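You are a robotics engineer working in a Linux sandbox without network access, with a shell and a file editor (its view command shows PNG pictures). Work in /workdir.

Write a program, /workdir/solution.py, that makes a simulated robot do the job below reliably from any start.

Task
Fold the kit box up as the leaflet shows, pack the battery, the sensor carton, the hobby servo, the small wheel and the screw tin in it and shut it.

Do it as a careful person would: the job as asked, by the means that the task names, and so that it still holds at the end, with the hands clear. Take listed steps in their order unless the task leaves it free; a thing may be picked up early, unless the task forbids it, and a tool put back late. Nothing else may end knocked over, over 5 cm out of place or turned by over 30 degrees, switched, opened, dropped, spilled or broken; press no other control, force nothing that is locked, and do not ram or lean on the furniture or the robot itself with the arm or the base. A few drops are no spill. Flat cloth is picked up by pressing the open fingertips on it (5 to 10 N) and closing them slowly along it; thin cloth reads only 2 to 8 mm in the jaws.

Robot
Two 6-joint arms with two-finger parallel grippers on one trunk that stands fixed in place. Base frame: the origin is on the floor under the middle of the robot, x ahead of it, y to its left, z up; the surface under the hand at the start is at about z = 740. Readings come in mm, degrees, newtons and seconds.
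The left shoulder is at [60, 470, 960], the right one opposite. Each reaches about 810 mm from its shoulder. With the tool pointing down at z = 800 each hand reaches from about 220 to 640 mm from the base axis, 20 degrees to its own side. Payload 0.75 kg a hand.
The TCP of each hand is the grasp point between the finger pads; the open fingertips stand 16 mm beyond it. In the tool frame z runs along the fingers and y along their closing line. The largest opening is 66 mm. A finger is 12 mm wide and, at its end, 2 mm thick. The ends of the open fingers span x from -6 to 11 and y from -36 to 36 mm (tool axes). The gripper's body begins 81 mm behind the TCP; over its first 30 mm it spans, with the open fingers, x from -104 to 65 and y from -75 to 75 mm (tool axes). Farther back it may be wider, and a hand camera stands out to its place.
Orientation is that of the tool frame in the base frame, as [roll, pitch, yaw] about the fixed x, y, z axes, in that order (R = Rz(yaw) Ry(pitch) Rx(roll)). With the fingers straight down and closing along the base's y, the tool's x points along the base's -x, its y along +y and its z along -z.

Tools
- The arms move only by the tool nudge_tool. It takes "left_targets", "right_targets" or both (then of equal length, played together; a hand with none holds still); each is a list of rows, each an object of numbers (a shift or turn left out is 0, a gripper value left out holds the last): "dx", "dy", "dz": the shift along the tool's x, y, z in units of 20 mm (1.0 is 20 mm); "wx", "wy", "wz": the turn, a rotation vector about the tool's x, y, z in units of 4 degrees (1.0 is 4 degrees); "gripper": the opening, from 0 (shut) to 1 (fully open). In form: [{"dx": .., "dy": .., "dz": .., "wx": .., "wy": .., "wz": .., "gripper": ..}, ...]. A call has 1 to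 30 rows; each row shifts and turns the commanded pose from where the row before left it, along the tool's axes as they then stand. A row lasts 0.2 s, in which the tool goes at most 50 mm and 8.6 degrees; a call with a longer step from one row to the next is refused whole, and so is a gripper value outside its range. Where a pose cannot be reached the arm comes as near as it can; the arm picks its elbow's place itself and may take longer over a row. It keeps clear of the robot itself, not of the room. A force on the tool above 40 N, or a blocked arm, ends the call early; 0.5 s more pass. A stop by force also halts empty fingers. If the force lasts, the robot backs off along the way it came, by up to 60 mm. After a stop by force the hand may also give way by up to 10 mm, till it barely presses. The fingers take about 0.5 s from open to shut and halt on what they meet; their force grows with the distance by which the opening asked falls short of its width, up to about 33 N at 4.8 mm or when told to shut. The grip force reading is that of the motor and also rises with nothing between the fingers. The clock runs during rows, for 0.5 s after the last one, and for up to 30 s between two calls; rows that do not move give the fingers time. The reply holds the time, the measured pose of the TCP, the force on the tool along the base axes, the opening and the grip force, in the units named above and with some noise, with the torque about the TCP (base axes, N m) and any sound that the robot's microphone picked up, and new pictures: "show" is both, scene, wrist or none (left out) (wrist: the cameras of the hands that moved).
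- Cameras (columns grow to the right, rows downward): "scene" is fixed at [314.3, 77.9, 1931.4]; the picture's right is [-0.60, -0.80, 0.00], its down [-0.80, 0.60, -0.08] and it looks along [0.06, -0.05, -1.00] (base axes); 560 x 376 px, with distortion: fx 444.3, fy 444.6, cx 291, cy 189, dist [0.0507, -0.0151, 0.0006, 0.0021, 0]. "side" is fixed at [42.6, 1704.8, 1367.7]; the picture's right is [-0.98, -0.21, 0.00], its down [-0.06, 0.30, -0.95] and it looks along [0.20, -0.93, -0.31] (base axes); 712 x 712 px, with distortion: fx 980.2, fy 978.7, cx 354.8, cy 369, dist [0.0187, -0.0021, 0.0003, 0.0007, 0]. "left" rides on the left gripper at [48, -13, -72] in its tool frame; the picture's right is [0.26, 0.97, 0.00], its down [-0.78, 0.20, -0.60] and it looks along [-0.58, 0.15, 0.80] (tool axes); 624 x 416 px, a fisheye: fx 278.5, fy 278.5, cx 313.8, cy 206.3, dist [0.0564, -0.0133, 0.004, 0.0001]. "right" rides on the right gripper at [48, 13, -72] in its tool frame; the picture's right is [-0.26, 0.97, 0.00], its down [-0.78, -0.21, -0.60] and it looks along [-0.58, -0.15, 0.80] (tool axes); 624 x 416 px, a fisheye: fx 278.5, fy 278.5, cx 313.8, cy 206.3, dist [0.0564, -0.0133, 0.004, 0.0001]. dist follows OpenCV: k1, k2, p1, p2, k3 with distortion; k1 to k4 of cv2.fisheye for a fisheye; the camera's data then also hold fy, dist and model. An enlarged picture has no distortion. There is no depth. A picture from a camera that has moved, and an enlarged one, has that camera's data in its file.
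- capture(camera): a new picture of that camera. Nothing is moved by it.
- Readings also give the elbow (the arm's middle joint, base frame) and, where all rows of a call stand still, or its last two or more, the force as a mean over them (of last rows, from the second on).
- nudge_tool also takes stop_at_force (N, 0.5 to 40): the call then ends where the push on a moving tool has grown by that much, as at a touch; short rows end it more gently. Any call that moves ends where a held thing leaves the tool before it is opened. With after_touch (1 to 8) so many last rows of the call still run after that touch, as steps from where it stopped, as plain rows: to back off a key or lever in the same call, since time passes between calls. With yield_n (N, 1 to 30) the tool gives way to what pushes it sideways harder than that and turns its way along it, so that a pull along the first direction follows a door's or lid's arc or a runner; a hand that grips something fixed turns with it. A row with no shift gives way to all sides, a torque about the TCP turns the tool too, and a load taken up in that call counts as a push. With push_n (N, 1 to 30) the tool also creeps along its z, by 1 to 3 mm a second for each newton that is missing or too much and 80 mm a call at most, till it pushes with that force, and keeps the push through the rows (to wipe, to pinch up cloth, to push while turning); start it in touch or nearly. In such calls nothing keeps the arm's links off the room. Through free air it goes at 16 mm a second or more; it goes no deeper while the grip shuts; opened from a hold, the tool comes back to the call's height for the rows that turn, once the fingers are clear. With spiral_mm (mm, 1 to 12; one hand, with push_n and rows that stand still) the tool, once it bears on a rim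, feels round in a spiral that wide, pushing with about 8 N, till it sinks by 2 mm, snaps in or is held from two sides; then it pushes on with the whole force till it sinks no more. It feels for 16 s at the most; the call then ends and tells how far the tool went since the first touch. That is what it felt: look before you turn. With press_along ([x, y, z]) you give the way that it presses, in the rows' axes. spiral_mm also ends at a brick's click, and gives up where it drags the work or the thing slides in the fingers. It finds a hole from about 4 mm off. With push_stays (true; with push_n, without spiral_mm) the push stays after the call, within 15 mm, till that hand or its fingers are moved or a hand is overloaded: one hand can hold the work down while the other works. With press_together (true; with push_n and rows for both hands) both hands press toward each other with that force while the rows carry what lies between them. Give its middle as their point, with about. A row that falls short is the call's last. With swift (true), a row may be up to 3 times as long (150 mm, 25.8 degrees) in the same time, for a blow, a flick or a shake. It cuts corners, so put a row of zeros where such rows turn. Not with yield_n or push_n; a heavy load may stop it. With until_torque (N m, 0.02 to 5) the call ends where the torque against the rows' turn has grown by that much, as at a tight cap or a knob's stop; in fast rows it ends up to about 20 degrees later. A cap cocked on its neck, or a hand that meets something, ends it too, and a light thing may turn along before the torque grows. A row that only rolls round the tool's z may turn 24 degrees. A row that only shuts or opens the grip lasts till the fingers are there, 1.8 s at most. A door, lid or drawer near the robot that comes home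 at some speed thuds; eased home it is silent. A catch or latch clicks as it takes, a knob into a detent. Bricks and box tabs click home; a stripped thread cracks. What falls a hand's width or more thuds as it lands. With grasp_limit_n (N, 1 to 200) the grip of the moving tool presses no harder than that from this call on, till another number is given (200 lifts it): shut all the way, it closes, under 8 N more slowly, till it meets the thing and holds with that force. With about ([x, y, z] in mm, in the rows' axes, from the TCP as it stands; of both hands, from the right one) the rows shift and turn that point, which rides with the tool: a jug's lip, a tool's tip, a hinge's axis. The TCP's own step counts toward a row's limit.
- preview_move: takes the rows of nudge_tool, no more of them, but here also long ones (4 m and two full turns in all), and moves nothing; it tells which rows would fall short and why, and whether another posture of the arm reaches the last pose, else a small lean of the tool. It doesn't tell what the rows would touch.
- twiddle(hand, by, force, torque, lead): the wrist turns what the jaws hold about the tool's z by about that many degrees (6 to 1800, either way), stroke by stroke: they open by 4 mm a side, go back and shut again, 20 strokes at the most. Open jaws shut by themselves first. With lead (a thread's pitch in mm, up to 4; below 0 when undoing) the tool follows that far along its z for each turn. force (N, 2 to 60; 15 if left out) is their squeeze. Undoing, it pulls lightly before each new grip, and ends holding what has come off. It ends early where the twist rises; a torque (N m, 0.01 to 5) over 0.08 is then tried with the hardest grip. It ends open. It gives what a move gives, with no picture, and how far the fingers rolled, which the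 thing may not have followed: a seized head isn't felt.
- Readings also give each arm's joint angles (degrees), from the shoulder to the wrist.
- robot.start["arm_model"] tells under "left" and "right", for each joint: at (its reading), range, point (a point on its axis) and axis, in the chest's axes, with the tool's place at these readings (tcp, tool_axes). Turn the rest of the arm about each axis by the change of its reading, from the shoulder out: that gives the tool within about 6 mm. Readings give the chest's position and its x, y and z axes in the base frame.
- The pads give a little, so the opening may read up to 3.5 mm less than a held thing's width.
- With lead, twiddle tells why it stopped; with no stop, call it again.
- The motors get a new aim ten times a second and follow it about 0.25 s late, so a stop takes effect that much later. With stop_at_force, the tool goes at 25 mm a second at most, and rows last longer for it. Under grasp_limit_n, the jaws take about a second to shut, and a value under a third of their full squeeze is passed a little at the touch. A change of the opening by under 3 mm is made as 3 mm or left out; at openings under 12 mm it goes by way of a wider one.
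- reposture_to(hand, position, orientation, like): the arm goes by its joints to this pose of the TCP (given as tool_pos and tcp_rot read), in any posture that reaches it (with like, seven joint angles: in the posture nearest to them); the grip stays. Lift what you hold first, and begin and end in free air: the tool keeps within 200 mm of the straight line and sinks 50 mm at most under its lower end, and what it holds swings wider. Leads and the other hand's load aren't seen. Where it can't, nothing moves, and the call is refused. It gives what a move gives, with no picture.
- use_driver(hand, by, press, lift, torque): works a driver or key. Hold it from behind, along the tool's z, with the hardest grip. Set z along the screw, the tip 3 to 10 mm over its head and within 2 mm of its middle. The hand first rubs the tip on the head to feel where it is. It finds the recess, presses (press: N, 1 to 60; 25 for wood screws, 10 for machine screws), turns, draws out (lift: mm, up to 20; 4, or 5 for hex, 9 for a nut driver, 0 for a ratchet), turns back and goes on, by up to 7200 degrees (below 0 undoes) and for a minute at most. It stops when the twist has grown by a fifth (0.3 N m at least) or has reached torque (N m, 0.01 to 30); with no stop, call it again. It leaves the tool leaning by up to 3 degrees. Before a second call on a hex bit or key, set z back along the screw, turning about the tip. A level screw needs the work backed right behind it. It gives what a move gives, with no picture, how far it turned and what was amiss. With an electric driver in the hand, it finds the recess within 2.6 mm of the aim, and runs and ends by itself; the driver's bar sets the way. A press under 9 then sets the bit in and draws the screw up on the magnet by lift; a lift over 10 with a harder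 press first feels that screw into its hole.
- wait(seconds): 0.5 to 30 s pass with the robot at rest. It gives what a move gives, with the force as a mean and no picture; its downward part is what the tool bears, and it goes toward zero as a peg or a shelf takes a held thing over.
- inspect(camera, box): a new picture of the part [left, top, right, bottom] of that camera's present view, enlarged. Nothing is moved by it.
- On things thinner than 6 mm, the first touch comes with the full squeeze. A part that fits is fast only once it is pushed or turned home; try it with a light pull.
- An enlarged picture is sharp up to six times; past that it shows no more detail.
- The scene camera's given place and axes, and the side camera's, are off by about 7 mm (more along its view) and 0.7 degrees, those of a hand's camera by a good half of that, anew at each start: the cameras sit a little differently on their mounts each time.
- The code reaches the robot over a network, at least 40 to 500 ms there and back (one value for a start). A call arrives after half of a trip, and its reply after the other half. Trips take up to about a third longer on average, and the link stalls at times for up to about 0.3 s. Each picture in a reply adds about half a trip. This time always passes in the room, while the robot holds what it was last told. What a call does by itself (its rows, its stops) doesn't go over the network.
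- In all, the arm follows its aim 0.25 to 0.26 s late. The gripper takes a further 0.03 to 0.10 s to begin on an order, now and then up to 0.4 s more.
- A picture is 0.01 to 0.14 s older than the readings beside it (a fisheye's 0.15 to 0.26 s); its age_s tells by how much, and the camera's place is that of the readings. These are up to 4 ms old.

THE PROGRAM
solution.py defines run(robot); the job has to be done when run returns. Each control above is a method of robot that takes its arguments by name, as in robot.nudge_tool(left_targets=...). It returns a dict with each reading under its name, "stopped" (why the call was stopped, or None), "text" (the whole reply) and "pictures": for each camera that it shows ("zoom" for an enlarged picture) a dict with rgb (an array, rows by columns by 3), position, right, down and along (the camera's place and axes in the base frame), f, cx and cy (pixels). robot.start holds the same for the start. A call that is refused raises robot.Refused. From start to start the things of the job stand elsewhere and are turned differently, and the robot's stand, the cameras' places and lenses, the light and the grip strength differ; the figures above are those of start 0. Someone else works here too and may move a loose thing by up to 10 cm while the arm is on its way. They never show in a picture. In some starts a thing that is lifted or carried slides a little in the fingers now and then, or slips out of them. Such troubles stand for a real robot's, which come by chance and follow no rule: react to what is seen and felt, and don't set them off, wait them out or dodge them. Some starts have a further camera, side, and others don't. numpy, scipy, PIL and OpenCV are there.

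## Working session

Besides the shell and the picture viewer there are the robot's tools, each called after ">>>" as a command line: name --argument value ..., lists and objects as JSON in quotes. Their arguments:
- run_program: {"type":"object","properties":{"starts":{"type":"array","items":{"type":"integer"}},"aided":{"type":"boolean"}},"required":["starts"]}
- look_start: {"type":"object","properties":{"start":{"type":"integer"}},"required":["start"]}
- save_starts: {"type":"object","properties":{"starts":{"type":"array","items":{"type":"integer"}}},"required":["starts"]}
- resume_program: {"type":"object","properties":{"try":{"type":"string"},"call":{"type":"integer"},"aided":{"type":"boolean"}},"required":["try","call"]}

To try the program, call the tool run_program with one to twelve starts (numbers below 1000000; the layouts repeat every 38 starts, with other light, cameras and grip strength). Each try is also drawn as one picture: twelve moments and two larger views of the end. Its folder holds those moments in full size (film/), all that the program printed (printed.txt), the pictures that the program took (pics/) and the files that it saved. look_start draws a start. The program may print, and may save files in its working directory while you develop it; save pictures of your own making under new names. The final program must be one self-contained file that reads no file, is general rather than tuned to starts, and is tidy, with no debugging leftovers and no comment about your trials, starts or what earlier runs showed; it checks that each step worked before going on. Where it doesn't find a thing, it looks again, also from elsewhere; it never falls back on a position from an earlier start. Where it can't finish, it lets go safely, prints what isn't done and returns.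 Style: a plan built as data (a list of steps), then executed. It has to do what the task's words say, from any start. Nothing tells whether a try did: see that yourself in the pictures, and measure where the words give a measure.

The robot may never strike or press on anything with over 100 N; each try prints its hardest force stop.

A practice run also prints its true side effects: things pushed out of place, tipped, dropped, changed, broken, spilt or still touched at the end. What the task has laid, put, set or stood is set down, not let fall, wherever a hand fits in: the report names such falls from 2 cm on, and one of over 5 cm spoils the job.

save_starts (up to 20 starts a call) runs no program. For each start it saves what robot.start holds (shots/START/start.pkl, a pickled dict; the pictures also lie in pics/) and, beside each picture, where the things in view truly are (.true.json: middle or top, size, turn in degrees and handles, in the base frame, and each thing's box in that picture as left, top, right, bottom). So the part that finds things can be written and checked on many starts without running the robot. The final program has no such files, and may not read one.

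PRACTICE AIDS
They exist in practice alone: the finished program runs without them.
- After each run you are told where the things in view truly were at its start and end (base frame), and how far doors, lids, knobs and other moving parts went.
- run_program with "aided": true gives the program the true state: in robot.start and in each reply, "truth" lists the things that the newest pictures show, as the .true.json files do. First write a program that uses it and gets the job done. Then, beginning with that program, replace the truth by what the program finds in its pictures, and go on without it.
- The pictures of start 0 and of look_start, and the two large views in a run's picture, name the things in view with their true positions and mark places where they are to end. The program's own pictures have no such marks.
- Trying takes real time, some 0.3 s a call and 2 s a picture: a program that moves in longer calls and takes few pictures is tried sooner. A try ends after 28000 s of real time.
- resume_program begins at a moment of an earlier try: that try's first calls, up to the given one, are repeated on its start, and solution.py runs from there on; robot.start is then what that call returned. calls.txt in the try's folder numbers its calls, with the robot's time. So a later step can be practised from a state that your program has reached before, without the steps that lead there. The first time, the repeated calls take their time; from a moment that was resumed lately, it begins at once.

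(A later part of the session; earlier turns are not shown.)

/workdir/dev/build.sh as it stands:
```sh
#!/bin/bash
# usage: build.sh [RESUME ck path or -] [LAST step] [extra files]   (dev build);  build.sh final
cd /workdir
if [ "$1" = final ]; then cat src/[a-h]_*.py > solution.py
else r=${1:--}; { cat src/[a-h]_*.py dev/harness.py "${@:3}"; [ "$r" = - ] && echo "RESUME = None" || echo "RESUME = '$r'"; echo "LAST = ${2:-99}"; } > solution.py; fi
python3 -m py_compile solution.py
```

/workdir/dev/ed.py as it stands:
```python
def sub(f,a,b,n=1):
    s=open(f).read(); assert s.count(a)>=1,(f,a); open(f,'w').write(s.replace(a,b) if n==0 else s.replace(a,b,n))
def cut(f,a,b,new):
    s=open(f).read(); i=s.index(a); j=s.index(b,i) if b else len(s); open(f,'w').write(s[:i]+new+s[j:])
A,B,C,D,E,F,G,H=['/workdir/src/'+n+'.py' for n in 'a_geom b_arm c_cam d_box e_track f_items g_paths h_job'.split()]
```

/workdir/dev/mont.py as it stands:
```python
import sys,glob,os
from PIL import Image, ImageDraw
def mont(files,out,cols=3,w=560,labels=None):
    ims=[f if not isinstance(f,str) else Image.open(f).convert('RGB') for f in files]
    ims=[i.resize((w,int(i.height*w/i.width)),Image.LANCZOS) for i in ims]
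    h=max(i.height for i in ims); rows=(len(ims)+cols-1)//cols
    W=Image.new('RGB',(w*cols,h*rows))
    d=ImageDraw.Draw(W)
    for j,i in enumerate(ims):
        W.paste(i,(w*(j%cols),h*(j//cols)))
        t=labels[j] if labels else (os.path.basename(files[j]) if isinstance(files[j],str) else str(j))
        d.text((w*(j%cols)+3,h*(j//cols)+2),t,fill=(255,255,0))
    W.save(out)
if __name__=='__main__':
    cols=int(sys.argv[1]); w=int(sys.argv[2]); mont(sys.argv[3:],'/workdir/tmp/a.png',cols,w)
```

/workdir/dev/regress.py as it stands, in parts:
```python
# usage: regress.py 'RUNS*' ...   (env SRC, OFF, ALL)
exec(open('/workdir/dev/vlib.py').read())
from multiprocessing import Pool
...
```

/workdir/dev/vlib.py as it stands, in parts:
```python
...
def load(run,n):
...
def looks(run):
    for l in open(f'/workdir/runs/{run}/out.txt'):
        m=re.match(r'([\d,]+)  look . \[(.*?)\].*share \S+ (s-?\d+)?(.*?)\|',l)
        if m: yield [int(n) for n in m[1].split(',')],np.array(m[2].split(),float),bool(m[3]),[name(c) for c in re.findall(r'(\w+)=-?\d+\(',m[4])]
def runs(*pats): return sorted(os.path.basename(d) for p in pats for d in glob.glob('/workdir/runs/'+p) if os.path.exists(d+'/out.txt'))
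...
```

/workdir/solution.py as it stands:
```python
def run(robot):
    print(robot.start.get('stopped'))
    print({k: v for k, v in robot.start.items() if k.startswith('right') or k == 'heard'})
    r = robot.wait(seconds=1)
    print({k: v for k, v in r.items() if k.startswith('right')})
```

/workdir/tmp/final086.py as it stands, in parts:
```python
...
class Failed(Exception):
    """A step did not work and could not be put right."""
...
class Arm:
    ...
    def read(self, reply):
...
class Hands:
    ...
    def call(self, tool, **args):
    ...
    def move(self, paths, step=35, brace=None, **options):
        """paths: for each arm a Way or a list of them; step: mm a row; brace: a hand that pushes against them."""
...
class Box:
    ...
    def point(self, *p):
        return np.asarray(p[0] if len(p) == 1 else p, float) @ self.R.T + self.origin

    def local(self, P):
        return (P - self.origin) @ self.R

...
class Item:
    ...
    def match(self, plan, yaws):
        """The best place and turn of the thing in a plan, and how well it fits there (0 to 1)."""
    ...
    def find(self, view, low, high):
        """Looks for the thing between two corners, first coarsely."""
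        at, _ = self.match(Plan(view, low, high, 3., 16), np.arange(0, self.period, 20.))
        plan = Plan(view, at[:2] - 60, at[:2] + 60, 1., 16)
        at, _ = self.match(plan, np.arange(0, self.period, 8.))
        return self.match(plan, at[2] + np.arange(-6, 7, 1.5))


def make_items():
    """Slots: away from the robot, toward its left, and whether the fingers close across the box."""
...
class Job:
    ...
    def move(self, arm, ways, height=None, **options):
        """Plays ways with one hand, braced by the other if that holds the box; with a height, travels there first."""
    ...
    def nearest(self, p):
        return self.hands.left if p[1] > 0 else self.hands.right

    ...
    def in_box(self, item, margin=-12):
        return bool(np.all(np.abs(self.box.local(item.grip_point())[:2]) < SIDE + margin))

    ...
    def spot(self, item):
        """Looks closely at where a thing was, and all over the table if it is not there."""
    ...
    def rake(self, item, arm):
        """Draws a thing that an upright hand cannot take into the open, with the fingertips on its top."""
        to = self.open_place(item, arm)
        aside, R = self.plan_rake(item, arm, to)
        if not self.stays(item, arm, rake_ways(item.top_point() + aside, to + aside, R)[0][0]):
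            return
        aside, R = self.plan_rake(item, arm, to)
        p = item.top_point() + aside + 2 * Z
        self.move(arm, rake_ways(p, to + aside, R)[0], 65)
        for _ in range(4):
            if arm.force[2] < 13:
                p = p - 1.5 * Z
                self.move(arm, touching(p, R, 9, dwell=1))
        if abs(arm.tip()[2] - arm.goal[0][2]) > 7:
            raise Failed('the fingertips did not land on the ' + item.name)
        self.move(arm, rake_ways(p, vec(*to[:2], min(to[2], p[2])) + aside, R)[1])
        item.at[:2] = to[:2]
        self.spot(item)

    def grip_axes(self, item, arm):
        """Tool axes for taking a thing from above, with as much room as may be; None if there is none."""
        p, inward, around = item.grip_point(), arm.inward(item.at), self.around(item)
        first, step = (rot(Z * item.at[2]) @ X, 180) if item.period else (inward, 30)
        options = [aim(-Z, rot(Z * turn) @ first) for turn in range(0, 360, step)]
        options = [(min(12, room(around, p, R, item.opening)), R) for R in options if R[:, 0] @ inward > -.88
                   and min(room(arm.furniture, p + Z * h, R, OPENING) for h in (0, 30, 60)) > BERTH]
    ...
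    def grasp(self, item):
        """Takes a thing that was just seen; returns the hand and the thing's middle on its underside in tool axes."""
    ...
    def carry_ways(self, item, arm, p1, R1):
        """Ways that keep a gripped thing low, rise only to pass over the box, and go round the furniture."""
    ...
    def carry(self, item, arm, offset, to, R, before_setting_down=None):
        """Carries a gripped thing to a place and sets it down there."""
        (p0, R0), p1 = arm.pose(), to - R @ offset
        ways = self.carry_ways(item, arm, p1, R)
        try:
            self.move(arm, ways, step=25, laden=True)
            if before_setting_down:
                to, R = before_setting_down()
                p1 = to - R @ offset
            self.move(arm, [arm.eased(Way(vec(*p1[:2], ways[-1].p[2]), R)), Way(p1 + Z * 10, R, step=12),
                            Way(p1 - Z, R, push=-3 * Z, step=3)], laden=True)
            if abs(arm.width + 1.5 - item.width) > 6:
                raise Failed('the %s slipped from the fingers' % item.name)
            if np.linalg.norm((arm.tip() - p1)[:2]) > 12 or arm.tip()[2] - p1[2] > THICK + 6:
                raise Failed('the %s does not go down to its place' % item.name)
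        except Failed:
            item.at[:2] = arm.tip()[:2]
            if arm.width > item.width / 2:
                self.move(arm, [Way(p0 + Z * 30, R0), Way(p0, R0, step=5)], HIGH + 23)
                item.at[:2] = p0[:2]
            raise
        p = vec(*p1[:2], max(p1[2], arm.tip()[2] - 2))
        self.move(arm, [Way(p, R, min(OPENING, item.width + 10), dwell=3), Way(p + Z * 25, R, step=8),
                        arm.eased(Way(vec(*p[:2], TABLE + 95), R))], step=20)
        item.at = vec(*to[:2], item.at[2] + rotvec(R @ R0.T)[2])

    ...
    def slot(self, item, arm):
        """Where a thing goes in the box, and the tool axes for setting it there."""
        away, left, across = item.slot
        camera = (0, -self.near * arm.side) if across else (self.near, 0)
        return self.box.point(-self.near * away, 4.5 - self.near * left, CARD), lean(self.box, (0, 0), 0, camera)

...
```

>>> resume_program --try "086_start200" --call 17 --aided true

```text
start 200: the program ran to its end; ended at 52 s after 1 calls; force stops 0; side effects: none; picture: runs/088_start200/film.png
truly, at the start (base frame, mm): kit box middle [367.0, 125.0, 741.0], turned -168.0 degrees; battery middle [425.0, 408.0, 749.0], turned -116.0 degrees; kit box inside top [367.0, 124.0, 743.0], turned -168.0 degrees; sensor carton middle [520.0, 355.0, 750.0], turned -51.0 degrees; hobby servo middle [290.0, 399.0, 750.0], turned -78.0 degrees; small wheel middle [289.0, -426.0, 750.0], turned 121.0 degrees; screw tin middle [299.0, -337.0, 750.0], turned -102.0 degrees; kit box back wall middle [392.0, 5.0, 741.0], turned to -0.0 degrees (shut 90.0, open 0.0); kit box right back ear middle [277.0, -19.0, 741.0], turned to 0.0 degrees (shut 90.0, open 0.0); kit box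 lid middle [416.0, -111.0, 741.0], turned to 0.0 degrees (shut 90.0, open 0.0); kit box right lid wing middle [311.0, -136.0, 741.0], turned to 0.0 degrees (shut 90.0, open 0.0); kit box right side middle [251.0, 101.0, 741.0], turned to 0.0 degrees (shut 90.0, open 0.0); kit box front wall middle [342.0, 246.0, 741.0], turned to -0.0 degrees (shut 90.0, open 0.0); kit box left back ear middle [508.0, 29.0, 741.0], turned to 0.0 degrees (shut 90.0, open 0.0); kit box wall top middle [336.0, 275.0, 741.0], turned to -0.0 degrees (shut 90.0, open 0.0); kit box left lid wing middle [523.0, -92.0, 741.0], turned to 0.0 degrees (shut 90.0, open 0.0)
truly, at the end (base frame, mm): kit box middle [367.0, 125.0, 741.0], turned -168.0 degrees; battery middle [425.0, 408.0, 749.0], turned -116.0 degrees; kit box inside top [367.0, 124.0, 743.0], turned -168.0 degrees; sensor carton middle [520.0, 355.0, 750.0], turned -51.0 degrees; hobby servo middle [290.0, 399.0, 750.0], turned -78.0 degrees; small wheel middle [289.0, -426.0, 750.0], turned 121.0 degrees; screw tin middle [299.0, -337.0, 750.0], turned -118.0 degrees; kit box lid flap middle [439.0, -222.0, 741.0], turned to 0.0 degrees (shut 90.0, open 0.0); kit box right lid wing middle [311.0, -136.0, 741.0], turned to 0.0 degrees (shut 90.0, open 0.0); kit box lid middle [416.0, -111.0, 741.0], turned to 0.0 degrees (shut 90.0, open 0.0); kit box inner wall middle [330.0, 304.0, 741.0], turned to -0.0 degrees (shut 90.0, open 0.0); kit box wall top middle [336.0, 275.0, 741.0], turned to -0.0 degrees (shut 90.0, open 0.0); kit box front wall middle [342.0, 246.0, 741.0], turned to -0.0 degrees (shut 90.0, open 0.0); kit box right front ear middle [227.0, 221.0, 741.0], turned to -0.0 degrees (shut 90.0, open 0.0); kit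 box right back ear middle [277.0, -19.0, 741.0], turned to 0.0 degrees (shut 90.0, open 0.0); kit box left front ear middle [458.0, 269.0, 741.0], turned to -0.0 degrees (shut 90.0, open 0.0)
truly, parts that move: kit box back wall turns from 90 (shut) to 0 (open) degrees: -0 at the start, -0 to -0 on the way, -0 at the end; kit box right back ear turns from 90 (shut) to 0 (open) degrees: 0 at the start, 0 to 0 on the way, 0 at the end; kit box lid turns from 90 (shut) to 0 (open) degrees: 0 at the start, 0 to 0 on the way, 0 at the end; kit box right lid wing turns from 90 (shut) to 0 (open) degrees: 0 at the start, 0 to 0 on the way, 0 at the end; kit box right side turns from 90 (shut) to 0 (open) degrees: 0 at the start, 0 to 0 on the way, 0 at the end; kit box front wall turns from 90 (shut) to 0 (open) degrees: -0 at the start, -0 to -0 on the way, -0 at the end; kit box left back ear turns from 90 (shut) to 0 (open) degrees: 0 at the start, 0 to 0 on the way, 0 at the end; kit box wall top turns from 90 (shut) to 0 (open) degrees: -0 at the start, -0 to -0 on the way, -0 at the end
stopped in row 6 (right hand): the held thing left the tool; the commanded pose is now the measured one
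{'right_tool_pos': [302.1, -338.5, 804.5], 'right_tcp_rot': [178.9, -1.9, -153.8], 'right_force': [-0.8, 0.0, -2.2], 'right_ft_torque': [0.07, -0.05, -0.01], 'right_gripper_width': 39.0, 'right_gripper_force': 0.1, 'right_joint angles': [27.7, 9.0, 0.0, 135.0, 1.8, 37.9, 0.0], 'right_elbow': [154.1, -421.0, 1247.1], "right joints allow a turn about the tool's z of": [170.0, -170.0]}
{'right_tool_pos': [302.3, -338.0, 804.9], 'right_tcp_rot': [178.9, -1.9, -153.6], 'right_force': [-0.8, -0.2, 0.5], 'right_mean force': [-0.08, -0.07, 0.16], 'right_ft_torque': [-0.02, -0.02, 0.05], 'right_gripper_width': 0.0, 'right_gripper_force': 18.6, 'right_joint angles': [27.7, 9.0, 0.0, 134.9, 1.9, 38.0, -0.2], 'right_elbow': [154.1, -421.0, 1247.1]}
```

```bash
cd /workdir; cp tmp/final086.py solution.py; grep -A1 -H "TROUBLE.*left the tool" runs/0[6-8]*/out.txt | grep -v "^--" | sed 's/runs\///; s/out.txt.//; s/the held thing left the tool; the commanded pose is now the measured one//' | cut -c1-170; echo; grep -H "TROUBLE" runs/07[4-9]*/out.txt runs/08*/out.txt | grep -v "left the tool" | sed 's/runs\///; s/out.txt.//' | cut -c1-150
```

```text
062_start0/77 TROUBLE stopped in row 7 (left hand):  ['lock_front', 'move', 'move', 'move', 'play']
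062_start0/77    at l [ -1 -85  18] F[-2  1  1] w27 | r [ 2 73  5] F[1 2 6] w0
071_start18/240 TROUBLE stopped in row 11 (right hand):  ['pack', 'carry', 'move', 'move', 'move', 'play']
071_start18/240    at l [   5 -259  151] F[ 0 -1  0] w66 | r [-40 463   6] F[-1  0  1] w0
076_start12/242 TROUBLE stopped in row 15 (left hand):  ['pack', 'carry', 'move', 'move', 'move', 'play']
076_start12/242    at l [ -27 -230   45] F[0 0 0] w0 | r [  6 299 150] F[-1 -1  0] w66
076_start12/264 TROUBLE stopped in row 15 (left hand):  ['pack', 'carry', 'move', 'move', 'move', 'play']
076_start12/264    at l [  44 -204   49] F[ 2 -2  1] w20 | r [ -1 299 151] F[0 0 0] w66
076_start47/225 TROUBLE stopped in row 11 (right hand):  ['pack', 'carry', 'move', 'move', 'move', 'play']
076_start47/225    at l [  -2 -260  148] F[ 1 -1  0] w66 | r [-60 350  79] F[-1  1 -1] w16
076_start47/236 TROUBLE stopped in row 5 (right hand):  ['pack', 'carry', 'move', 'move', 'move', 'play']
076_start47/236    at l [   0 -259  151] F[0 0 0] w66 | r [-73 388  71] F[1 0 0] w0
076_start49/208 TROUBLE stopped in row 6 (left hand):  ['pack', 'carry', 'move', 'move', 'move', 'play']
076_start49/208    at l [ -26 -406   36] F[-1  1 -2] w2 | r [  1 301 149] F[-2 -1 -1] w66
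076_start8/215 TROUBLE stopped in row 9 (left hand):  ['pack', 'carry', 'move', 'move', 'move', 'play']
076_start8/215    at l [ -15 -227   36] F[ 1 -1  1] w0 | r [ 96 404 251] F[1 0 0] w66
083_start37/263 TROUBLE stopped in row 8 (right hand):  ['pack', 'carry', 'move', 'move', 'move', 'play']
083_start37/263    at l [   1 -259  152] F[ 2 -1 -1] w66 | r [-107  357   77] F[ 1  0 -1] w0
083_start77/255 TROUBLE stopped in row 8 (right hand):  ['pack', 'carry', 'move', 'move', 'move', 'play']
083_start77/255    at l [   3 -261  151] F[-2  1  0] w66 | r [ 32 428  57] F[-1  0 -2] w20
083_start82/245 TROUBLE stopped in row 20 (left hand):  ['pack', 'carry', 'move', 'move', 'move', 'play']
083_start82/245    at l [  68 -256   38] F[ 0 -1  0] w0 | r [  1 301 148] F[ 0 -1  1] w66
085_start127/218 TROUBLE stopped in row 21 (left hand):  ['pack', 'carry', 'move', 'move', 'move', 'play']
085_start127/218    at l [  17 -175   60] F[ 1 -1 -1] w0 | r [  0 298 152] F[ 0 -1  1] w66
085_start127/239 TROUBLE stopped in row 6 (left hand):  ['pack', 'carry', 'move', 'move', 'move', 'play']
085_start127/239    at l [  -3 -332   36] F[-1  0 -3] w10 | r [ -1 299 151] F[1 0 0] w66
085_start128/223 TROUBLE stopped in row 12 (left hand):  ['pack', 'carry', 'move', 'move', 'move', 'play']
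085_start128/223    at l [  78 -218   42] F[ 2 -1  1] w11 | r [  0 300 147] F[1 1 1] w66
085_start128/234 TROUBLE stopped in row 10 (left hand):  ['pack', 'carry', 'move', 'move', 'move', 'play']
085_start128/234    at l [  75 -217   40] F[ 2 -1  1] w10 | r [  0 300 151] F[0 1 1] w66

074_start1/285 TROUBLE a panel cannot be made out ['shut', 'lower_lid', 'gauge_gap', 'gauge', 'look', 'look']
074_start1/308 TROUBLE stopped in row 8 (right hand): the force on the tool passed its limit at 45 N (the readings are from after the stop); the comma
074_start2/84 TROUBLE a panel cannot be made out ['fold_ear', 'gauge', 'look', 'look']
074_start2/91 TROUBLE a panel cannot be made out ['fold_ear', 'gauge', 'look', 'look']
074_start2/97 TROUBLE a panel cannot be made out ['fold_ear', 'gauge', 'look', 'look']
074_start2/103 TROUBLE a panel cannot be made out ['fold_ear', 'gauge', 'look', 'look']
074_start25/258 TROUBLE a panel cannot be made out ['shut', 'lower_lid', 'gauge_gap', 'gauge', 'look', 'look']
076_start12/155 TROUBLE stopped in row 4 (right hand): the force on the tool passed its limit at 40 N (the readings are from after the stop); the comm
076_start40/106 TROUBLE stopped in row 5 (right hand): the force on the tool passed its limit at 40 N (the readings are from after the stop); the comm
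076_start49/236 TROUBLE a hand fell short of its way ['pack', 'grasp', 'rake', 'rake', 'move', 'move', 'move', 'play']
076_start49/245 TROUBLE a hand fell short of its way ['pack', 'grasp', 'rake', 'rake', 'move', 'move', 'move', 'play']
076_start49/254 TROUBLE a hand fell short of its way ['pack', 'grasp', 'rake', 'rake', 'move', 'move', 'move', 'play']
076_start49/263 TROUBLE a hand fell short of its way ['pack', 'grasp', 'rake', 'rake', 'move', 'move', 'move', 'play']
076_start6/270 TROUBLE the hobby servo is not properly in the fingers ['pack', 'grasp']
076_start6/316 TROUBLE stopped in row 15 (right hand): the force on the tool passed its limit at 40 N (the readings are from after the stop); the comm
076_start6/324 TROUBLE the box is not where it was ['shut', 'look', 'look']
076_start6/330 TROUBLE the box is not where it was ['shut', 'look', 'look']
076_start6/336 TROUBLE the box is not where it was ['shut', 'look', 'look']
076_start8/198 TROUBLE the sensor carton is no longer where it was ['pack', 'grasp', 'stays', 'stays']
076_start8/261 TROUBLE the box is not where it was ['shut', 'look', 'look']
076_start8/285 TROUBLE the box is not where it was ['shut', 'lower_lid', 'gauge_gap', 'gauge_gap', 'look', 'look']
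076_start8/293 TROUBLE the box is not where it was ['shut', 'look', 'look']
076_start8/300 TROUBLE the box is not where it was ['shut', 'look', 'look']
078_start6/333 TROUBLE end ['shut', 'lower_lid']
079_start6/342 TROUBLE end ['shut', 'lower_lid']
080_start11/16 TROUBLE the small wheel is not properly in the fingers ['clear', 'grasp']
080_start11/195 TROUBLE stopped in row 5 (left hand): the force on the tool passed its limit at 40 N (the readings are from after the stop); the comma
080_start11/237 TROUBLE stopped in row 14 (left hand): the force on the tool passed its limit at 43 N (the readings are from after the stop); the comm
080_start17/276 TROUBLE the lid does not stay down ['shut']
080_start17/286 TROUBLE the left hand did not land on the box ['shut', 'hold']
080_start17/308 TROUBLE the box is not where it was ['shut', 'lower_lid', 'gauge_gap', 'gauge_gap', 'look', 'look']
080_start17/317 TROUBLE the left hand did not land on the box ['shut', 'hold']
080_start23/219 TROUBLE the battery is not properly in the fingers ['pack', 'grasp']
080_start26/216 TROUBLE the hobby servo is not properly in the fingers ['pack', 'grasp']
080_start26/224 TROUBLE the left arm cannot reach [655. 441. 759.] ['pack', 'grasp', 'rake', 'rake', 'move', 'move', 'move', 'stations']
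080_start28/206 TROUBLE the hobby servo is no longer where it was ['pack', 'grasp', 'stays', 'stays']
080_start30/182 TROUBLE the battery is not properly in the fingers ['pack', 'grasp']
080_start30/254 TROUBLE a panel cannot be made out ['shut', 'gauge_lid', 'look', 'look']
081_start17/270 TROUBLE end ['shut', '_tuck']
083_start34/176 TROUBLE the sensor carton is no longer where it was ['pack', 'grasp', 'stays', 'stays']
083_start37/216 TROUBLE the battery is not properly in the fingers ['pack', 'grasp']
083_start77/313 TROUBLE the lid does not stay down ['shut']
083_start77/339 TROUBLE the lid is not where the hand should hold it ['shut', 'lower_lid']
083_start77/348 TROUBLE the box is not where it was ['shut', 'gauge_lid', 'look', 'look']
083_start77/355 TROUBLE the box is not where it was ['shut', 'gauge_lid', 'look', 'look']
083_start81/252 TROUBLE the lid does not stay down ['shut']
083_start81/262 TROUBLE a panel cannot be made out ['shut', 'gauge_lid', 'look', 'look']
083_start81/271 TROUBLE a panel cannot be made out ['shut', 'gauge_lid', 'look', 'look']
083_start81/280 TROUBLE a panel cannot be made out ['shut', 'gauge_lid', 'look', 'look']
083_start92/145 TROUBLE stopped in row 17 (left hand): the force on the tool passed its limit at 40 N (the readings are from after the stop); the comm
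083_start92/298 TROUBLE the flap does not go behind the front wall ['shut', 'tuck']
083_start93/52 TROUBLE stopped in row 14 (left hand): the force on the tool passed its limit at 42 N (the readings are from after the stop); the comma
084_start17/259 TROUBLE TEST 1 ['shut', '_tuck']
084_start17/283 TROUBLE TEST 2 ['shut', '_tuck']
085_start124/11 TROUBLE the pictures of the blank do not agree ['survey', 'calibrate']
085_start127/228 TROUBLE the battery is not properly in the fingers ['pack', 'grasp']
085_start141/54 TROUBLE a panel cannot be made out ['fold_side', 'fold_panel', 'gauge', 'look', 'look']
085_start141/62 TROUBLE a panel cannot be made out ['fold_side', 'fold_panel', 'gauge', 'look', 'look']
085_start141/69 TROUBLE a panel cannot be made out ['fold_side', 'fold_panel', 'gauge', 'look', 'look']
085_start141/76 TROUBLE a panel cannot be made out ['fold_side', 'fold_panel', 'gauge', 'look', 'look']
```

```bash
cd /workdir; export OMP_NUM_THREADS=1; cat > tmp/e1.py <<'EOF'
exec(open('/workdir/dev/ed.py').read())
sub(H,'''            item.at[:2] = arm.tip()[:2]
            if arm.width > item.width / 2:
                self.move(arm, [Way(p0 + Z * 30, R0), Way(p0, R0, step=5)], HIGH + 23)
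''','''            item.at[:2] = arm.tip()[:2]
            self.hands.call('wait', seconds=2)                 # fingers that have lost the thing take time to shut
            if arm.width > item.width / 2:
                self.move(arm, [Way(p0 + Z * 30, R0), Way(p0, R0, step=3)], HIGH + 23, laden=True)
''')
sub(H,'''        self.spot(item)
        if self.in_box(item):
            return
        arm, offset = self.grasp(item)
''','''        self.spot(item)
        if self.in_box(item):
            arm = self.nearest(item.at)
            astray = np.linalg.norm(item.at[:2] - self.slot(item, arm)[0][:2]) > 14
            if not astray or self.grip_axes(item, arm) is None:
                return
        arm, offset = self.grasp(item)
''')
EOF
python3 tmp/e1.py; cat > dev/x20.py <<'EOF'

# test: lose things over the box
LOSE = {'battery': (10, -45), 'sensor carton': (-10, -52), 'small wheel': (0, 62), 'screw tin': (40, 170)}
_carry = Dev.carry
def carry(s, item, arm, offset, to, R, before=None):
    if item.name in LOSE:
        at = LOSE.pop(item.name); R1 = rot(Z * 25) @ R
        s.move(arm, s.carry_ways(item, arm, s.box.point(*at, 5), R1), step=25, laden=True)
        s.move(arm, Way(*arm.goal, 66, dwell=3)); item.at[:2] = arm.tip()[:2]
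        raise Failed('TEST lost')
    return _carry(s, item, arm, offset, to, R, before)
Dev.carry = carry
EOF
grep "== 15" runs/085_start116/out.txt; ls runs/085_start116/ck_*
```

```text
190 == 15 pack the battery t=658
runs/085_start116/ck_0.pkl
runs/085_start116/ck_106.pkl
runs/085_start116/ck_114.pkl
runs/085_start116/ck_12.pkl
runs/085_start116/ck_122.pkl
runs/085_start116/ck_127.pkl
runs/085_start116/ck_151.pkl
runs/085_start116/ck_166.pkl
runs/085_start116/ck_185.pkl
runs/085_start116/ck_190.pkl
runs/085_start116/ck_202.pkl
runs/085_start116/ck_212.pkl
runs/085_start116/ck_222.pkl
runs/085_start116/ck_232.pkl
runs/085_start116/ck_242.pkl
runs/085_start116/ck_278.pkl
runs/085_start116/ck_33.pkl
runs/085_start116/ck_57.pkl
runs/085_start116/ck_77.pkl
runs/085_start116/ck_83.pkl
runs/085_start116/ck_88.pkl
runs/085_start116/ck_93.pkl
```

```bash
cd /workdir; dev/build.sh 085_start116/ck_190.pkl 99 dev/x20.py
```

```text
(no output)
```

>>> resume_program --try "085_start116" --call 190 --aided true

```text
start 116: the program ran to its end; ended at 1505 s after 269 calls; force stops 3, the hardest at 40 N; side effects: kit screws was dropped, not set down; kit battery was dropped, not set down; kit sensor was dropped, not set down; kit wheel was dropped, not set down; battery was let fall 5 cm into its place; sensor carton was let fall 5 cm into its place; picture: runs/089_start116/film.png
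truly, at the start (base frame, mm): kit box middle [428.0, 11.0, 741.0], turned -176.0 degrees; battery middle [359.0, 316.0, 749.0], turned -76.0 degrees; kit box inside top [428.0, 9.0, 743.0], turned -176.0 degrees; sensor carton middle [464.0, 290.0, 750.0], turned -102.0 degrees; hobby servo middle [284.0, 198.0, 750.0], turned -166.0 degrees; small wheel middle [283.0, -407.0, 750.0], turned 140.0 degrees; screw tin middle [374.0, -395.0, 750.0], turned 94.0 degrees; kit box right back ear middle [318.0, -120.0, 741.0], turned to 0.0 degrees (shut 90.0, open 0.0); kit box right lid wing middle [337.0, -241.0, 741.0], turned to 0.0 degrees (shut 90.0, open 0.0); kit box right front ear middle [302.0, 125.0, 741.0], turned to -0.0 degrees (shut 90.0, open 0.0); kit box back wall middle [436.0, -112.0, 741.0], turned to -0.0 degrees (shut 90.0, open 0.0); kit box front wall middle [419.0, 134.0, 741.0], turned to -0.0 degrees (shut 90.0, open 0.0); kit box wall top middle [417.0, 163.0, 741.0], turned to -0.0 degrees (shut 90.0, open 0.0); kit box right side middle [310.0, 3.0, 741.0], turned to 0.0 degrees (shut 90.0, open 0.0); kit box lid middle [444.0, -230.0, 741.0], turned to 0.0 degrees (shut 90.0, open 0.0); kit box inner wall middle [415.0, 193.0, 741.0], turned to -0.0 degrees (shut 90.0, open 0.0)
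truly, at the end (base frame, mm): kit box middle [407.0, 25.0, 741.0], turned 179.0 degrees; battery middle [394.0, 69.0, 752.0], turned 24.0 degrees; kit box inside top [407.0, 23.0, 743.0], turned 179.0 degrees; sensor carton middle [439.0, 47.0, 765.0], turned -54.0 degrees; hobby servo middle [372.0, 69.0, 772.0], turned 179.0 degrees; small wheel middle [439.0, -26.0, 753.0], turned -112.0 degrees; screw tin middle [365.0, -146.0, 753.0], turned -165.0 degrees; kit box wall top middle [408.0, 118.0, 795.0], turned to 80.7 degrees (shut 90.0, open 0.0); kit box front wall middle [408.0, 121.0, 768.0], turned to 89.6 degrees (shut 90.0, open 0.0); kit box inner wall middle [408.0, 114.0, 769.0], turned to 98.4 degrees (shut 90.0, open 0.0); kit box right front ear middle [347.0, 119.0, 767.0], turned to 89.6 degrees (shut 90.0, open 0.0); kit box right lid wing middle [319.0, -219.0, 762.0], turned to 95.1 degrees (shut 90.0, open 0.0); kit box left lid wing middle [489.0, -221.0, 762.0], turned to 96.2 degrees (shut 90.0, open 0.0); kit box left front ear middle [470.0, 117.0, 767.0], turned to 89.6 degrees (shut 90.0, open 0.0); kit box lid middle [404.0, -217.0, 741.0], turned to 0.0 degrees (shut 90.0, open 0.0); kit box lid flap middle [403.0, -317.0, 762.0], turned to 65.3 degrees (shut 90.0, open 0.0)
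truly, parts that move: kit box right back ear turns from 90 (shut) to 0 (open) degrees: 0 at the start, -73.1 to 156.2 on the way, 90.7 at the end; kit box right lid wing turns from 90 (shut) to 0 (open) degrees: 0 at the start, 0 to 161.5 on the way, 95.1 at the end; kit box right front ear turns from 90 (shut) to 0 (open) degrees: -0 at the start, -73.1 to 153.1 on the way, 89.6 at the end; kit box back wall turns from 90 (shut) to 0 (open) degrees: -0 at the start, -0.2 to 0.4 on the way, -0 at the end; kit box front wall turns from 90 (shut) to 0 (open) degrees: -0 at the start, -0.2 to 90.5 on the way, 89.6 at the end; kit box wall top turns from 90 (shut) to 0 (open) degrees: -0 at the start, -0.1 to 95.4 on the way, 80.7 at the end; kit box right side turns from 90 (shut) to 0 (open) degrees: 0 at the start, 0 to 159.3 on the way, 91.3 at the end; kit box lid turns from 90 (shut) to 0 (open) degrees: 0 at the start, -0.3 to 0.6 on the way, 0 at the end
Trouble trying to pack the battery: TEST lost
Trouble trying to pack the sensor carton: TEST lost
Trouble trying to pack the hobby servo: stopped in row 11 (left hand): the force on the tool passed its limit at 40 N (the readings are from after the stop); the commanded pose is now the measured one
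Trouble trying to pack the hobby servo: stopped in row 11 (left hand): the force on the tool passed its limit at 40 N (the readings are from after the stop); the commanded pose is now the measured one
Trouble trying to pack the hobby servo: stopped in row 11 (left hand): the force on the tool passed its limit at 40 N (the readings are from after the stop); the commanded pose is now the measured one
Trouble trying to pack the hobby servo: the hobby servo does not go down to its place
Trouble trying to pack the small wheel: TEST lost
Trouble trying to pack the screw tin: TEST lost
Trouble trying to pack the screw tin: the screw tin is not in sight
Trouble trying to pack the screw tin: the screw tin is not in sight
Trouble trying to pack the screw tin: the screw tin is not in sight
Trouble trying to pack the screw tin: the screw tin is not in sight
Trouble trying to pack the screw tin: the screw tin is not in sight
Trouble trying to pack the screw tin: the screw tin is not in sight
```

```bash
cd /workdir; cp tmp/final086.py solution.py; cut -c1-200 runs/089_start116/out.txt | grep -v "look [lr]" | head -120
```

```text
190 == 15 pack the battery t=658
194  sight battery True [359. 391. 104.] 0.86  [353.0, 394.0, 749.0]
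195  sight battery True [359. 391. 104.] 0.89  [353.0, 394.0, 749.0]
197    miss [ 0.5  1.7 -0.8] l [  54 -369    4] F[0 0 0] w36 | r [ -1 302 149] F[-2 -1 -1] w66
199 TROUBLE TEST lost ['pack', 'carry']
199    at l [ 10 -43  79] F[ 3 -4  0] w66 | r [ -1 302 149] F[-1 -1  0] w66
200   peek trouble front=90 top=81 inner=98 flap=65 Rs=91 Rfe=90 Rbe=91 Ls=91 Lfe=90
204   found again [406.   19.6 179. ]
206  sight battery True [393.5  63.3  24. ] 0.91 in [393.0, 67.0, 752.0]
206 == 16 pack the sensor carton t=708
208  sight sensor carton True [470. 371.  77.] 0.93  [464.0, 375.0, 750.0]
209  sight sensor carton True [471. 369.  77.] 0.94  [464.0, 375.0, 750.0]
211    miss [ 0.   1.5 -0.9] l [ -58 -349    4] F[0 0 1] w42 | r [ -1 299 151] F[1 0 0] w66
213 TROUBLE TEST lost ['pack', 'carry']
213    at l [-10 -53  78] F[ 3 -3  0] w66 | r [ -2 299 151] F[1 0 0] w66
214   peek trouble front=90 top=81 inner=98 flap=65 Rs=91 Rfe=90 Ls=91 Lfe=90 Lbe=88
218   found again [406.3  19.3 178.9]
220  sight sensor carton True [435.4  56.7  38.5] 0.79 in [417.0, 72.0, 772.0]
220 == 17 pack the hobby servo t=750
222  sight hobby servo True [320. 480. 283.] 0.89  [313.0, 483.0, 750.0]
223  sight hobby servo True [320.  480.  281.5] 0.88  [313.0, 483.0, 750.0]
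225    miss [ 1.6 -0.7 -0.6] l [  99 -469    4] F[2 0 0] w39 | r [ -1 300 150] F[1 0 0] w66
230 TROUBLE stopped in row 11 (left hand): the force on the tool passed its limit at 40 N (the readings are from after the stop); the commanded pose is now the measured one ['pack', 'carry', 'carry', 
230    at l [  99 -471    5] F[ 0 -1  6] w40 | r [ -1 300 150] F[0 0 0] w66
231   peek trouble flap=65 Rs=91 Rbe=91 Rw=95 Ls=91 Lbe=88 Lw=96
235   found again [406.4  19.7 178.9]
237  sight hobby servo True [319.4 481.5 281.5] 0.90  [311.0, 484.0, 750.0]
238  sight hobby servo True [318.4 481.5 280. ] 0.88  [311.0, 484.0, 750.0]
240    miss [ 0.2 -0.2 -0.9] l [  99 -470    4] F[0 0 3] w39 | r [  0 299 151] F[1 1 0] w66
245 TROUBLE stopped in row 11 (left hand): the force on the tool passed its limit at 40 N (the readings are from after the stop); the commanded pose is now the measured one ['pack', 'carry', 'carry', 
245    at l [ 100 -473    4] F[0 0 6] w40 | r [ -1 299 152] F[0 0 1] w66
246   peek trouble flap=65 Rs=91 Rbe=91 Rw=95 Ls=91 Lbe=88 Lw=96
250   found again [406.1  19.6 178.9]
252  sight hobby servo True [316.5 482.5 280. ] 0.89  [308.0, 485.0, 750.0]
253  sight hobby servo True [316.5 482.5 280. ] 0.88  [308.0, 485.0, 750.0]
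255    miss [ 0.1 -0.5  0.1] l [ 100 -472    5] F[-1  0  2] w39 | r [ -1 299 150] F[1 0 0] w66
260 TROUBLE stopped in row 11 (left hand): the force on the tool passed its limit at 40 N (the readings are from after the stop); the commanded pose is now the measured one ['pack', 'carry', 'carry', 
260    at l [ 103 -475    4] F[1 0 3] w40 | r [ -2 299 150] F[ 0  1 -1] w66
261   peek trouble flap=65 Rs=91 Rbe=91 Rw=95 Ls=91 Lbe=88 Lw=96
265   found again [406.3  19.7 179. ]
267  sight hobby servo True [312.7 485.8 280. ] 0.90  [305.0, 489.0, 750.0]
268  sight hobby servo True [312.7 485.8 280. ] 0.88  [305.0, 489.0, 750.0]
270    miss [-0.2 -0.7 -0. ] l [ 105 -475    4] F[-1  0  2] w39 | r [  0 298 151] F[1 1 0] w66
273    miss [-8.8 11.7 33.8] l [ 28 -46  40] F[  8 -10  34] w39 | r [ -1 298 151] F[1 1 1] w66
275 TROUBLE the hobby servo does not go down to its place ['pack', 'carry', 'carry']
275    at l [ 104 -476    5] F[0 0 2] w39 | r [ -1 298 151] F[0 0 1] w66
276   peek trouble flap=65 Rs=91 Rbe=91 Rw=95 Ls=91 Lbe=88 Lw=96
280   found again [406.3  19.4 178.9]
282  sight hobby servo True [313.2 488.4 281.5] 0.89  [306.0, 491.0, 750.0]
283  sight hobby servo True [313.2 487.4 281.5] 0.88  [306.0, 491.0, 750.0]
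285    miss [-1.1 -0.8 -0.6] l [ 104 -477    4] F[-1  0  0] w39 | r [  0 298 150] F[1 0 0] w66
288    miss [-5.5  7.5 18.7] l [ 32 -50  25] F[ 3 -5 27] w39 | r [ -1 298 150] F[ 1  0 -1] w66
290  sight hobby servo True [374.5  37.7  89.5] 0.78 in [371.0, 69.0, 772.0]
290 == 18 pack the small wheel t=980
292  sight small wheel True [ 283. -411.    0.] 0.89  [283.0, -407.0, 750.0]
293  sight small wheel True [ 284. -409.    0.] 0.89  [283.0, -407.0, 750.0]
295    miss [ 0.9 -0.  -0.7] l [   3 -261  149] F[-2  1  0] w66 | r [115 431   4] F[0 0 0] w53
297 TROUBLE TEST lost ['pack', 'carry']
297    at l [   3 -261  149] F[-2  1  0] w66 | r [ 3 61 79] F[3 3 0] w66
298   peek trouble front=90 top=81 inner=98 Rs=91 Rfe=90 Rbe=91 Ls=91 Lbe=88
302   found again [406.8  19.7 178.9]
304  sight small wheel True [403.1 -39.6   0. ] 0.85 in [400.0, -38.0, 753.0]
305  sight small wheel True [402.1 -38.6   0. ] 0.83 in [400.0, -38.0, 753.0]
307    miss [-0.1  0.5  0.6] l [   1 -259  149] F[1 0 0] w66 | r [ 5 59  5] F[3 3 0] w52
310    miss [ 1.4  1.1 -2.7] l [   1 -259  149] F[ 1 -1  0] w66 | r [-32  50   4] F[1 1 9] w52
312  sight small wheel True [441.8 -28.5   0. ] 0.82 in [439.0, -26.0, 753.0]
312 == 19 pack the screw tin t=1040
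314  sight screw tin True [ 374. -398.    0.] 0.96 0.97  [374.0, -395.0, 750.0]
315  sight screw tin True [ 376. -397.    0.] 0.96 0.97  [374.0, -395.0, 750.0]
317    miss [-0.9 -0.7  1.2] l [  -1 -259  151] F[ 1  0 -1] w66 | r [ 27 417   6] F[1 1 0] w46
319 TROUBLE TEST lost ['pack', 'carry']
319    at l [  -2 -259  151] F[1 0 0] w66 | r [ 40 169  77] F[ 0  0 -1] w66
320   peek trouble top=81 flap=65 Rs=91 Rbe=91 Rw=95 Lbe=88 Lw=96
324   found again [410.2  20.2 179.1]
326  sight screw tin False [ 367.3 -148.4    0. ] 0.51 0.97  [365.0, -146.0, 753.0]
327  sight screw tin False [ 367.3 -148.4    0. ] 0.61 0.97  [365.0, -146.0, 753.0]
334  item screw tin [ 367.3 -148.4    0. ] 0.00 true [365.0, -146.0, 753.0] -165.0
335  sight screw tin False [ 367.3 -148.4    0. ] 0.51 0.96  [365.0, -146.0, 753.0]
336  sight screw tin False [ 367.3 -148.4    0. ] 0.58 0.97  [365.0, -146.0, 753.0]
343  item screw tin [ 367.3 -148.4    0. ] 0.00 true [365.0, -146.0, 753.0] -165.0
343 TROUBLE the screw tin is not in sight ['pack', 'spot']
343    at l [  13 -176  248] F[ 3 -2  0] w66 | r [  6 219 250] F[ 2  1 -1] w66
344   peek trouble front=90 top=81 inner=98 flap=65 Rfe=90 Rw=95 Lfe=90 Lw=96
347   found again [410.2  20.4 179.2]
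349  sight screw tin False [ 367.3 -148.4    0. ] 0.52 0.96  [365.0, -146.0, 753.0]
350  sight screw tin False [ 367.3 -148.4    0. ] 0.59 0.97  [365.0, -146.0, 753.0]
357  item screw tin [ 367.3 -148.4    0. ] 0.00 true [365.0, -146.0, 753.0] -165.0
358  sight screw tin False [ 367.3 -148.4    0. ] 0.51 0.96  [365.0, -146.0, 753.0]
359  sight screw tin False [ 367.3 -148.4    0. ] 0.58 0.97  [365.0, -146.0, 753.0]
366  item screw tin [ 367.3 -148.4    0. ] 0.00 true [365.0, -146.0, 753.0] -165.0
366 TROUBLE the screw tin is not in sight ['pack', 'spot']
366    at l [  14 -179  251] F[ 3 -2 -2] w66 | r [ 11 218 249] F[ 2  1 -1] w66
367   peek trouble front=90 top=81 inner=98 flap=65 Rfe=90 Rw=95 Lfe=90 Lw=96
370   found again [410.   20.1 179.2]
372  sight screw tin False [ 367.3 -148.4    0. ] 0.52 0.96  [365.0, -146.0, 753.0]
373  sight screw tin False [ 367.3 -148.4    0. ] 0.58 0.97  [365.0, -146.0, 753.0]
380  item screw tin [ 367.3 -148.4    0. ] 0.00 true [365.0, -146.0, 753.0] -165.0
381  sight screw tin False [ 367.3 -148.4    0. ] 0.51 0.96  [365.0, -146.0, 753.0]
382  sight screw tin False [ 367.3 -148.4    0. ] 0.58 0.97  [365.0, -146.0, 753.0]
389  item screw tin [ 367.3 -148.4    0. ] 0.00 true [365.0, -146.0, 753.0] -165.0
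389 TROUBLE the screw tin is not in sight ['pack', 'spot']
389    at l [  15 -181  249] F[ 3 -2 -1] w66 | r [  5 221 253] F[ 2  2 -1] w66
390   peek trouble front=90 top=81 inner=98 flap=65 Rfe=90 Rw=95 Lfe=90 Lw=96
393   found again [410.3  20.1 179.2]
395  sight screw tin False [ 367.3 -148.4    0. ] 0.52 0.96  [365.0, -146.0, 753.0]
396  sight screw tin False [ 367.3 -148.4    0. ] 0.58 0.97  [365.0, -146.0, 753.0]
403  item screw tin [ 367.3 -148.4    0. ] 0.00 true [365.0, -146.0, 753.0] -165.0
404  sight screw tin False [ 367.3 -148.4    0. ] 0.51 0.96  [365.0, -146.0, 753.0]
405  sight screw tin False [ 367.3 -148.4    0. ] 0.62 0.97  [365.0, -146.0, 753.0]
412  item screw tin [ 367.3 -148.4    0. ] 0.00 true [365.0, -146.0, 753.0] -165.0
412 TROUBLE the screw tin is not in sight ['pack', 'spot']
412    at l [  12 -182  251] F[ 3 -2 -2] w66 | r [  9 220 249] F[2 2 0] w66
413   peek trouble front=90 top=81 inner=98 flap=65 Rfe=90 Rw=95 Lfe=90 Lw=96
416   found again [410.6  19.8 179.2]
418  sight screw tin False [ 367.3 -148.4    0. ] 0.51 0.96  [365.0, -146.0, 753.0]
419  sight screw tin False [ 367.3 -148.4    0. ] 0.53 0.97  [365.0, -146.0, 753.0]
426  item screw tin [ 367.3 -148.4    0. ] 0.00 true [365.0, -146.0, 753.0] -165.0
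427  sight screw tin False [ 367.3 -148.4    0. ] 0.51 0.96  [365.0, -146.0, 753.0]
428  sight screw tin False [ 367.3 -148.4    0. ] 0.53 0.97  [365.0, -146.0, 753.0]
435  item screw tin [ 367.3 -148.4    0. ] 0.00 true [365.0, -146.0, 753.0] -165.0
```

```bash
cd /workdir; export OMP_NUM_THREADS=1; cat > tmp/inbox4.py <<'EOF'
exec(open('/workdir/dev/vlib.py').read())
from multiprocessing import Pool
tin=make_items()[4]
def one(a):
    run,n=a
    box,v,T,true=load(run,n); out=[]
    for y in (0,130,260):
        m=box.point(0,y,0); at,s=tin.on_card.find(v,m[:2]-85,m[:2]+85)
        out.append((s,np.linalg.norm(at[:2]-T['screw tin']['centre'][:2]),box.local(vec(*at[:2],740))[:2]))
    return run,n,out,box.local(v.p)
jobs=[]
for run in runs('085_*','089_*'):
    on=False
    for l in open(f'/workdir/runs/{run}/out.txt'):
        if '== 18' in l: on=True
        if '== 20' in l: on=False
        m=re.match(r'(\d+)  (sight|look r)',l)
        if on and m and int(m[1])<340: jobs.append((run,int(m[1])))
with Pool(2) as p: R=p.map(one,jobs)
for k in range(3):
    print('region',k,'true',sorted('%.2f'%o[k][0] for _,_,o,_ in R if o[k][1]<12))
    F=sorted([(o[k][0],r,n,o[k][2],e) for r,n,o,e in R if o[k][1]>=12],key=lambda t:-t[0])[:6]
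    for f in F: print('   false %.2f'%f[0],*f[1:])
EOF
python3 tmp/inbox4.py
```

```text
region 0 true ['0.95', '0.95', '0.96', '0.96', '0.96', '0.96', '0.96', '0.96', '0.96', '0.96', '0.96']
   false 0.89 089_start116 336 [36.8 87.5] [ 42.2 218.2 277.4]
   false 0.89 089_start116 327 [36.8 87.5] [ 42.  217.2 277.5]
   false 0.88 085_start129 265 [-68.  107.6] [-117.8  299.2  198.3]
   false 0.87 089_start116 305 [54.5 26. ] [ 25.8 103.9 153.7]
   false 0.87 085_start139 229 [11.9 47.3] [ 35.6 431.8 147.5]
   false 0.86 085_start124 246 [10.4 46.1] [ 61.9 445.  151.5]
region 1 true ['0.95', '0.95', '0.96', '0.96', '0.96', '0.96', '0.96', '0.96', '0.96', '0.96', '0.97', '0.97', '0.97']
   false 0.89 085_start143 228 [-52.6 110.8] [129.9 414.7 151.8]
   false 0.89 085_start129 265 [-67.2 107.5] [-117.8  299.2  198.3]
   false 0.89 085_start118 237 [-46.5 110.7] [123.6 414.8 193.8]
   false 0.88 085_start129 261 [-45.1 104.3] [-88.9 265.7 198. ]
   false 0.87 085_start139 229 [ 33.5 106.8] [ 35.6 431.8 147.5]
   false 0.87 085_start121 250 [-50.2 105.4] [-114.3  280.1  198.4]
region 2 true ['0.00', '0.97', '0.97']
   false 0.85 085_start127 283 [-69.4 299.6] [164.8 467.8 155.4]
   false 0.85 089_start116 326 [-56.1 193.2] [ 85.4 194.3 197.9]
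   false 0.85 089_start116 304 [-77.7 294.5] [ 55.1 107.  200.2]
   false 0.85 085_start127 282 [-69.3 239.6] [189.2 452.7 193.2]
   false 0.84 089_start116 335 [-62.1 194.1] [ 81.4 195.7 200.6]
   false 0.84 085_start116 224 [-68.6 292.8] [168.1 434.8 197.2]
```

```bash
cd /workdir; ls; ls src dev; wc -l src/*; cat dev/build.sh; cat dev/ed.py
```

```text
__pycache__
dev
pics
runs
shots
solution.py
src
start0
tmp
dev:
build.sh
ckl.py
e1.py
e10.py
e11.py
e12.py
e13.py
e14.py
e15.py
e16.py
e17.py
e18.py
e19.py
e2.py
e20.py
e21.py
e22.py
e23.py
e24.py
e25.py
e26.py
e27.py
e28.py
e29.py
e3.py
e30.py
e31.py
e32.py
e33.py
e34.py
e35.py
e36.py
e37.py
e4.py
e5.py
e6.py
e7.py
e8.py
e9.py
ed.py
fake.py
fakeall.sh
fakelib.py
fakemove.py
fold1.py
fold2.py
fold3.py
fold4.py
fold5.py
harness.py
job0.py
lib0.py
mont.py
o.sh
off.py
regress.py
replay.py
sens.py
show.sh
sum.py
util.py
vis0.py
vlib.py
x1.py
x10.py
x11.py
x12.py
x2.py
x20.py
x3.py
x4.py
x9.py

src:
a_geom.py
b_arm.py
c_cam.py
d_box.py
e_track.py
f_items.py
g_paths.py
h_job.py
    63 src/a_geom.py
   291 src/b_arm.py
   194 src/c_cam.py
   213 src/d_box.py
   212 src/e_track.py
   141 src/f_items.py
   312 src/g_paths.py
   795 src/h_job.py
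  2221 total
#!/bin/bash
# usage: build.sh [RESUME ck path or -] [LAST step] [extra files]   (dev build);  build.sh final
cd /workdir
if [ "$1" = final ]; then cat src/[a-h]_*.py > solution.py
else r=${1:--}; { cat src/[a-h]_*.py dev/harness.py "${@:3}"; [ "$r" = - ] && echo "RESUME = None" || echo "RESUME = '$r'"; echo "LAST = ${2:-99}"; } > solution.py; fi
python3 -m py_compile solution.py
def sub(f,a,b,n=1):
    s=open(f).read(); assert s.count(a)>=1,(f,a); open(f,'w').write(s.replace(a,b) if n==0 else s.replace(a,b,n))
def cut(f,a,b,new):
    s=open(f).read(); i=s.index(a); j=s.index(b,i) if b else len(s); open(f,'w').write(s[:i]+new+s[j:])
A,B,C,D,E,F,G,H=['/workdir/src/'+n+'.py' for n in 'a_geom b_arm c_cam d_box e_track f_items g_paths h_job'.split()]
```

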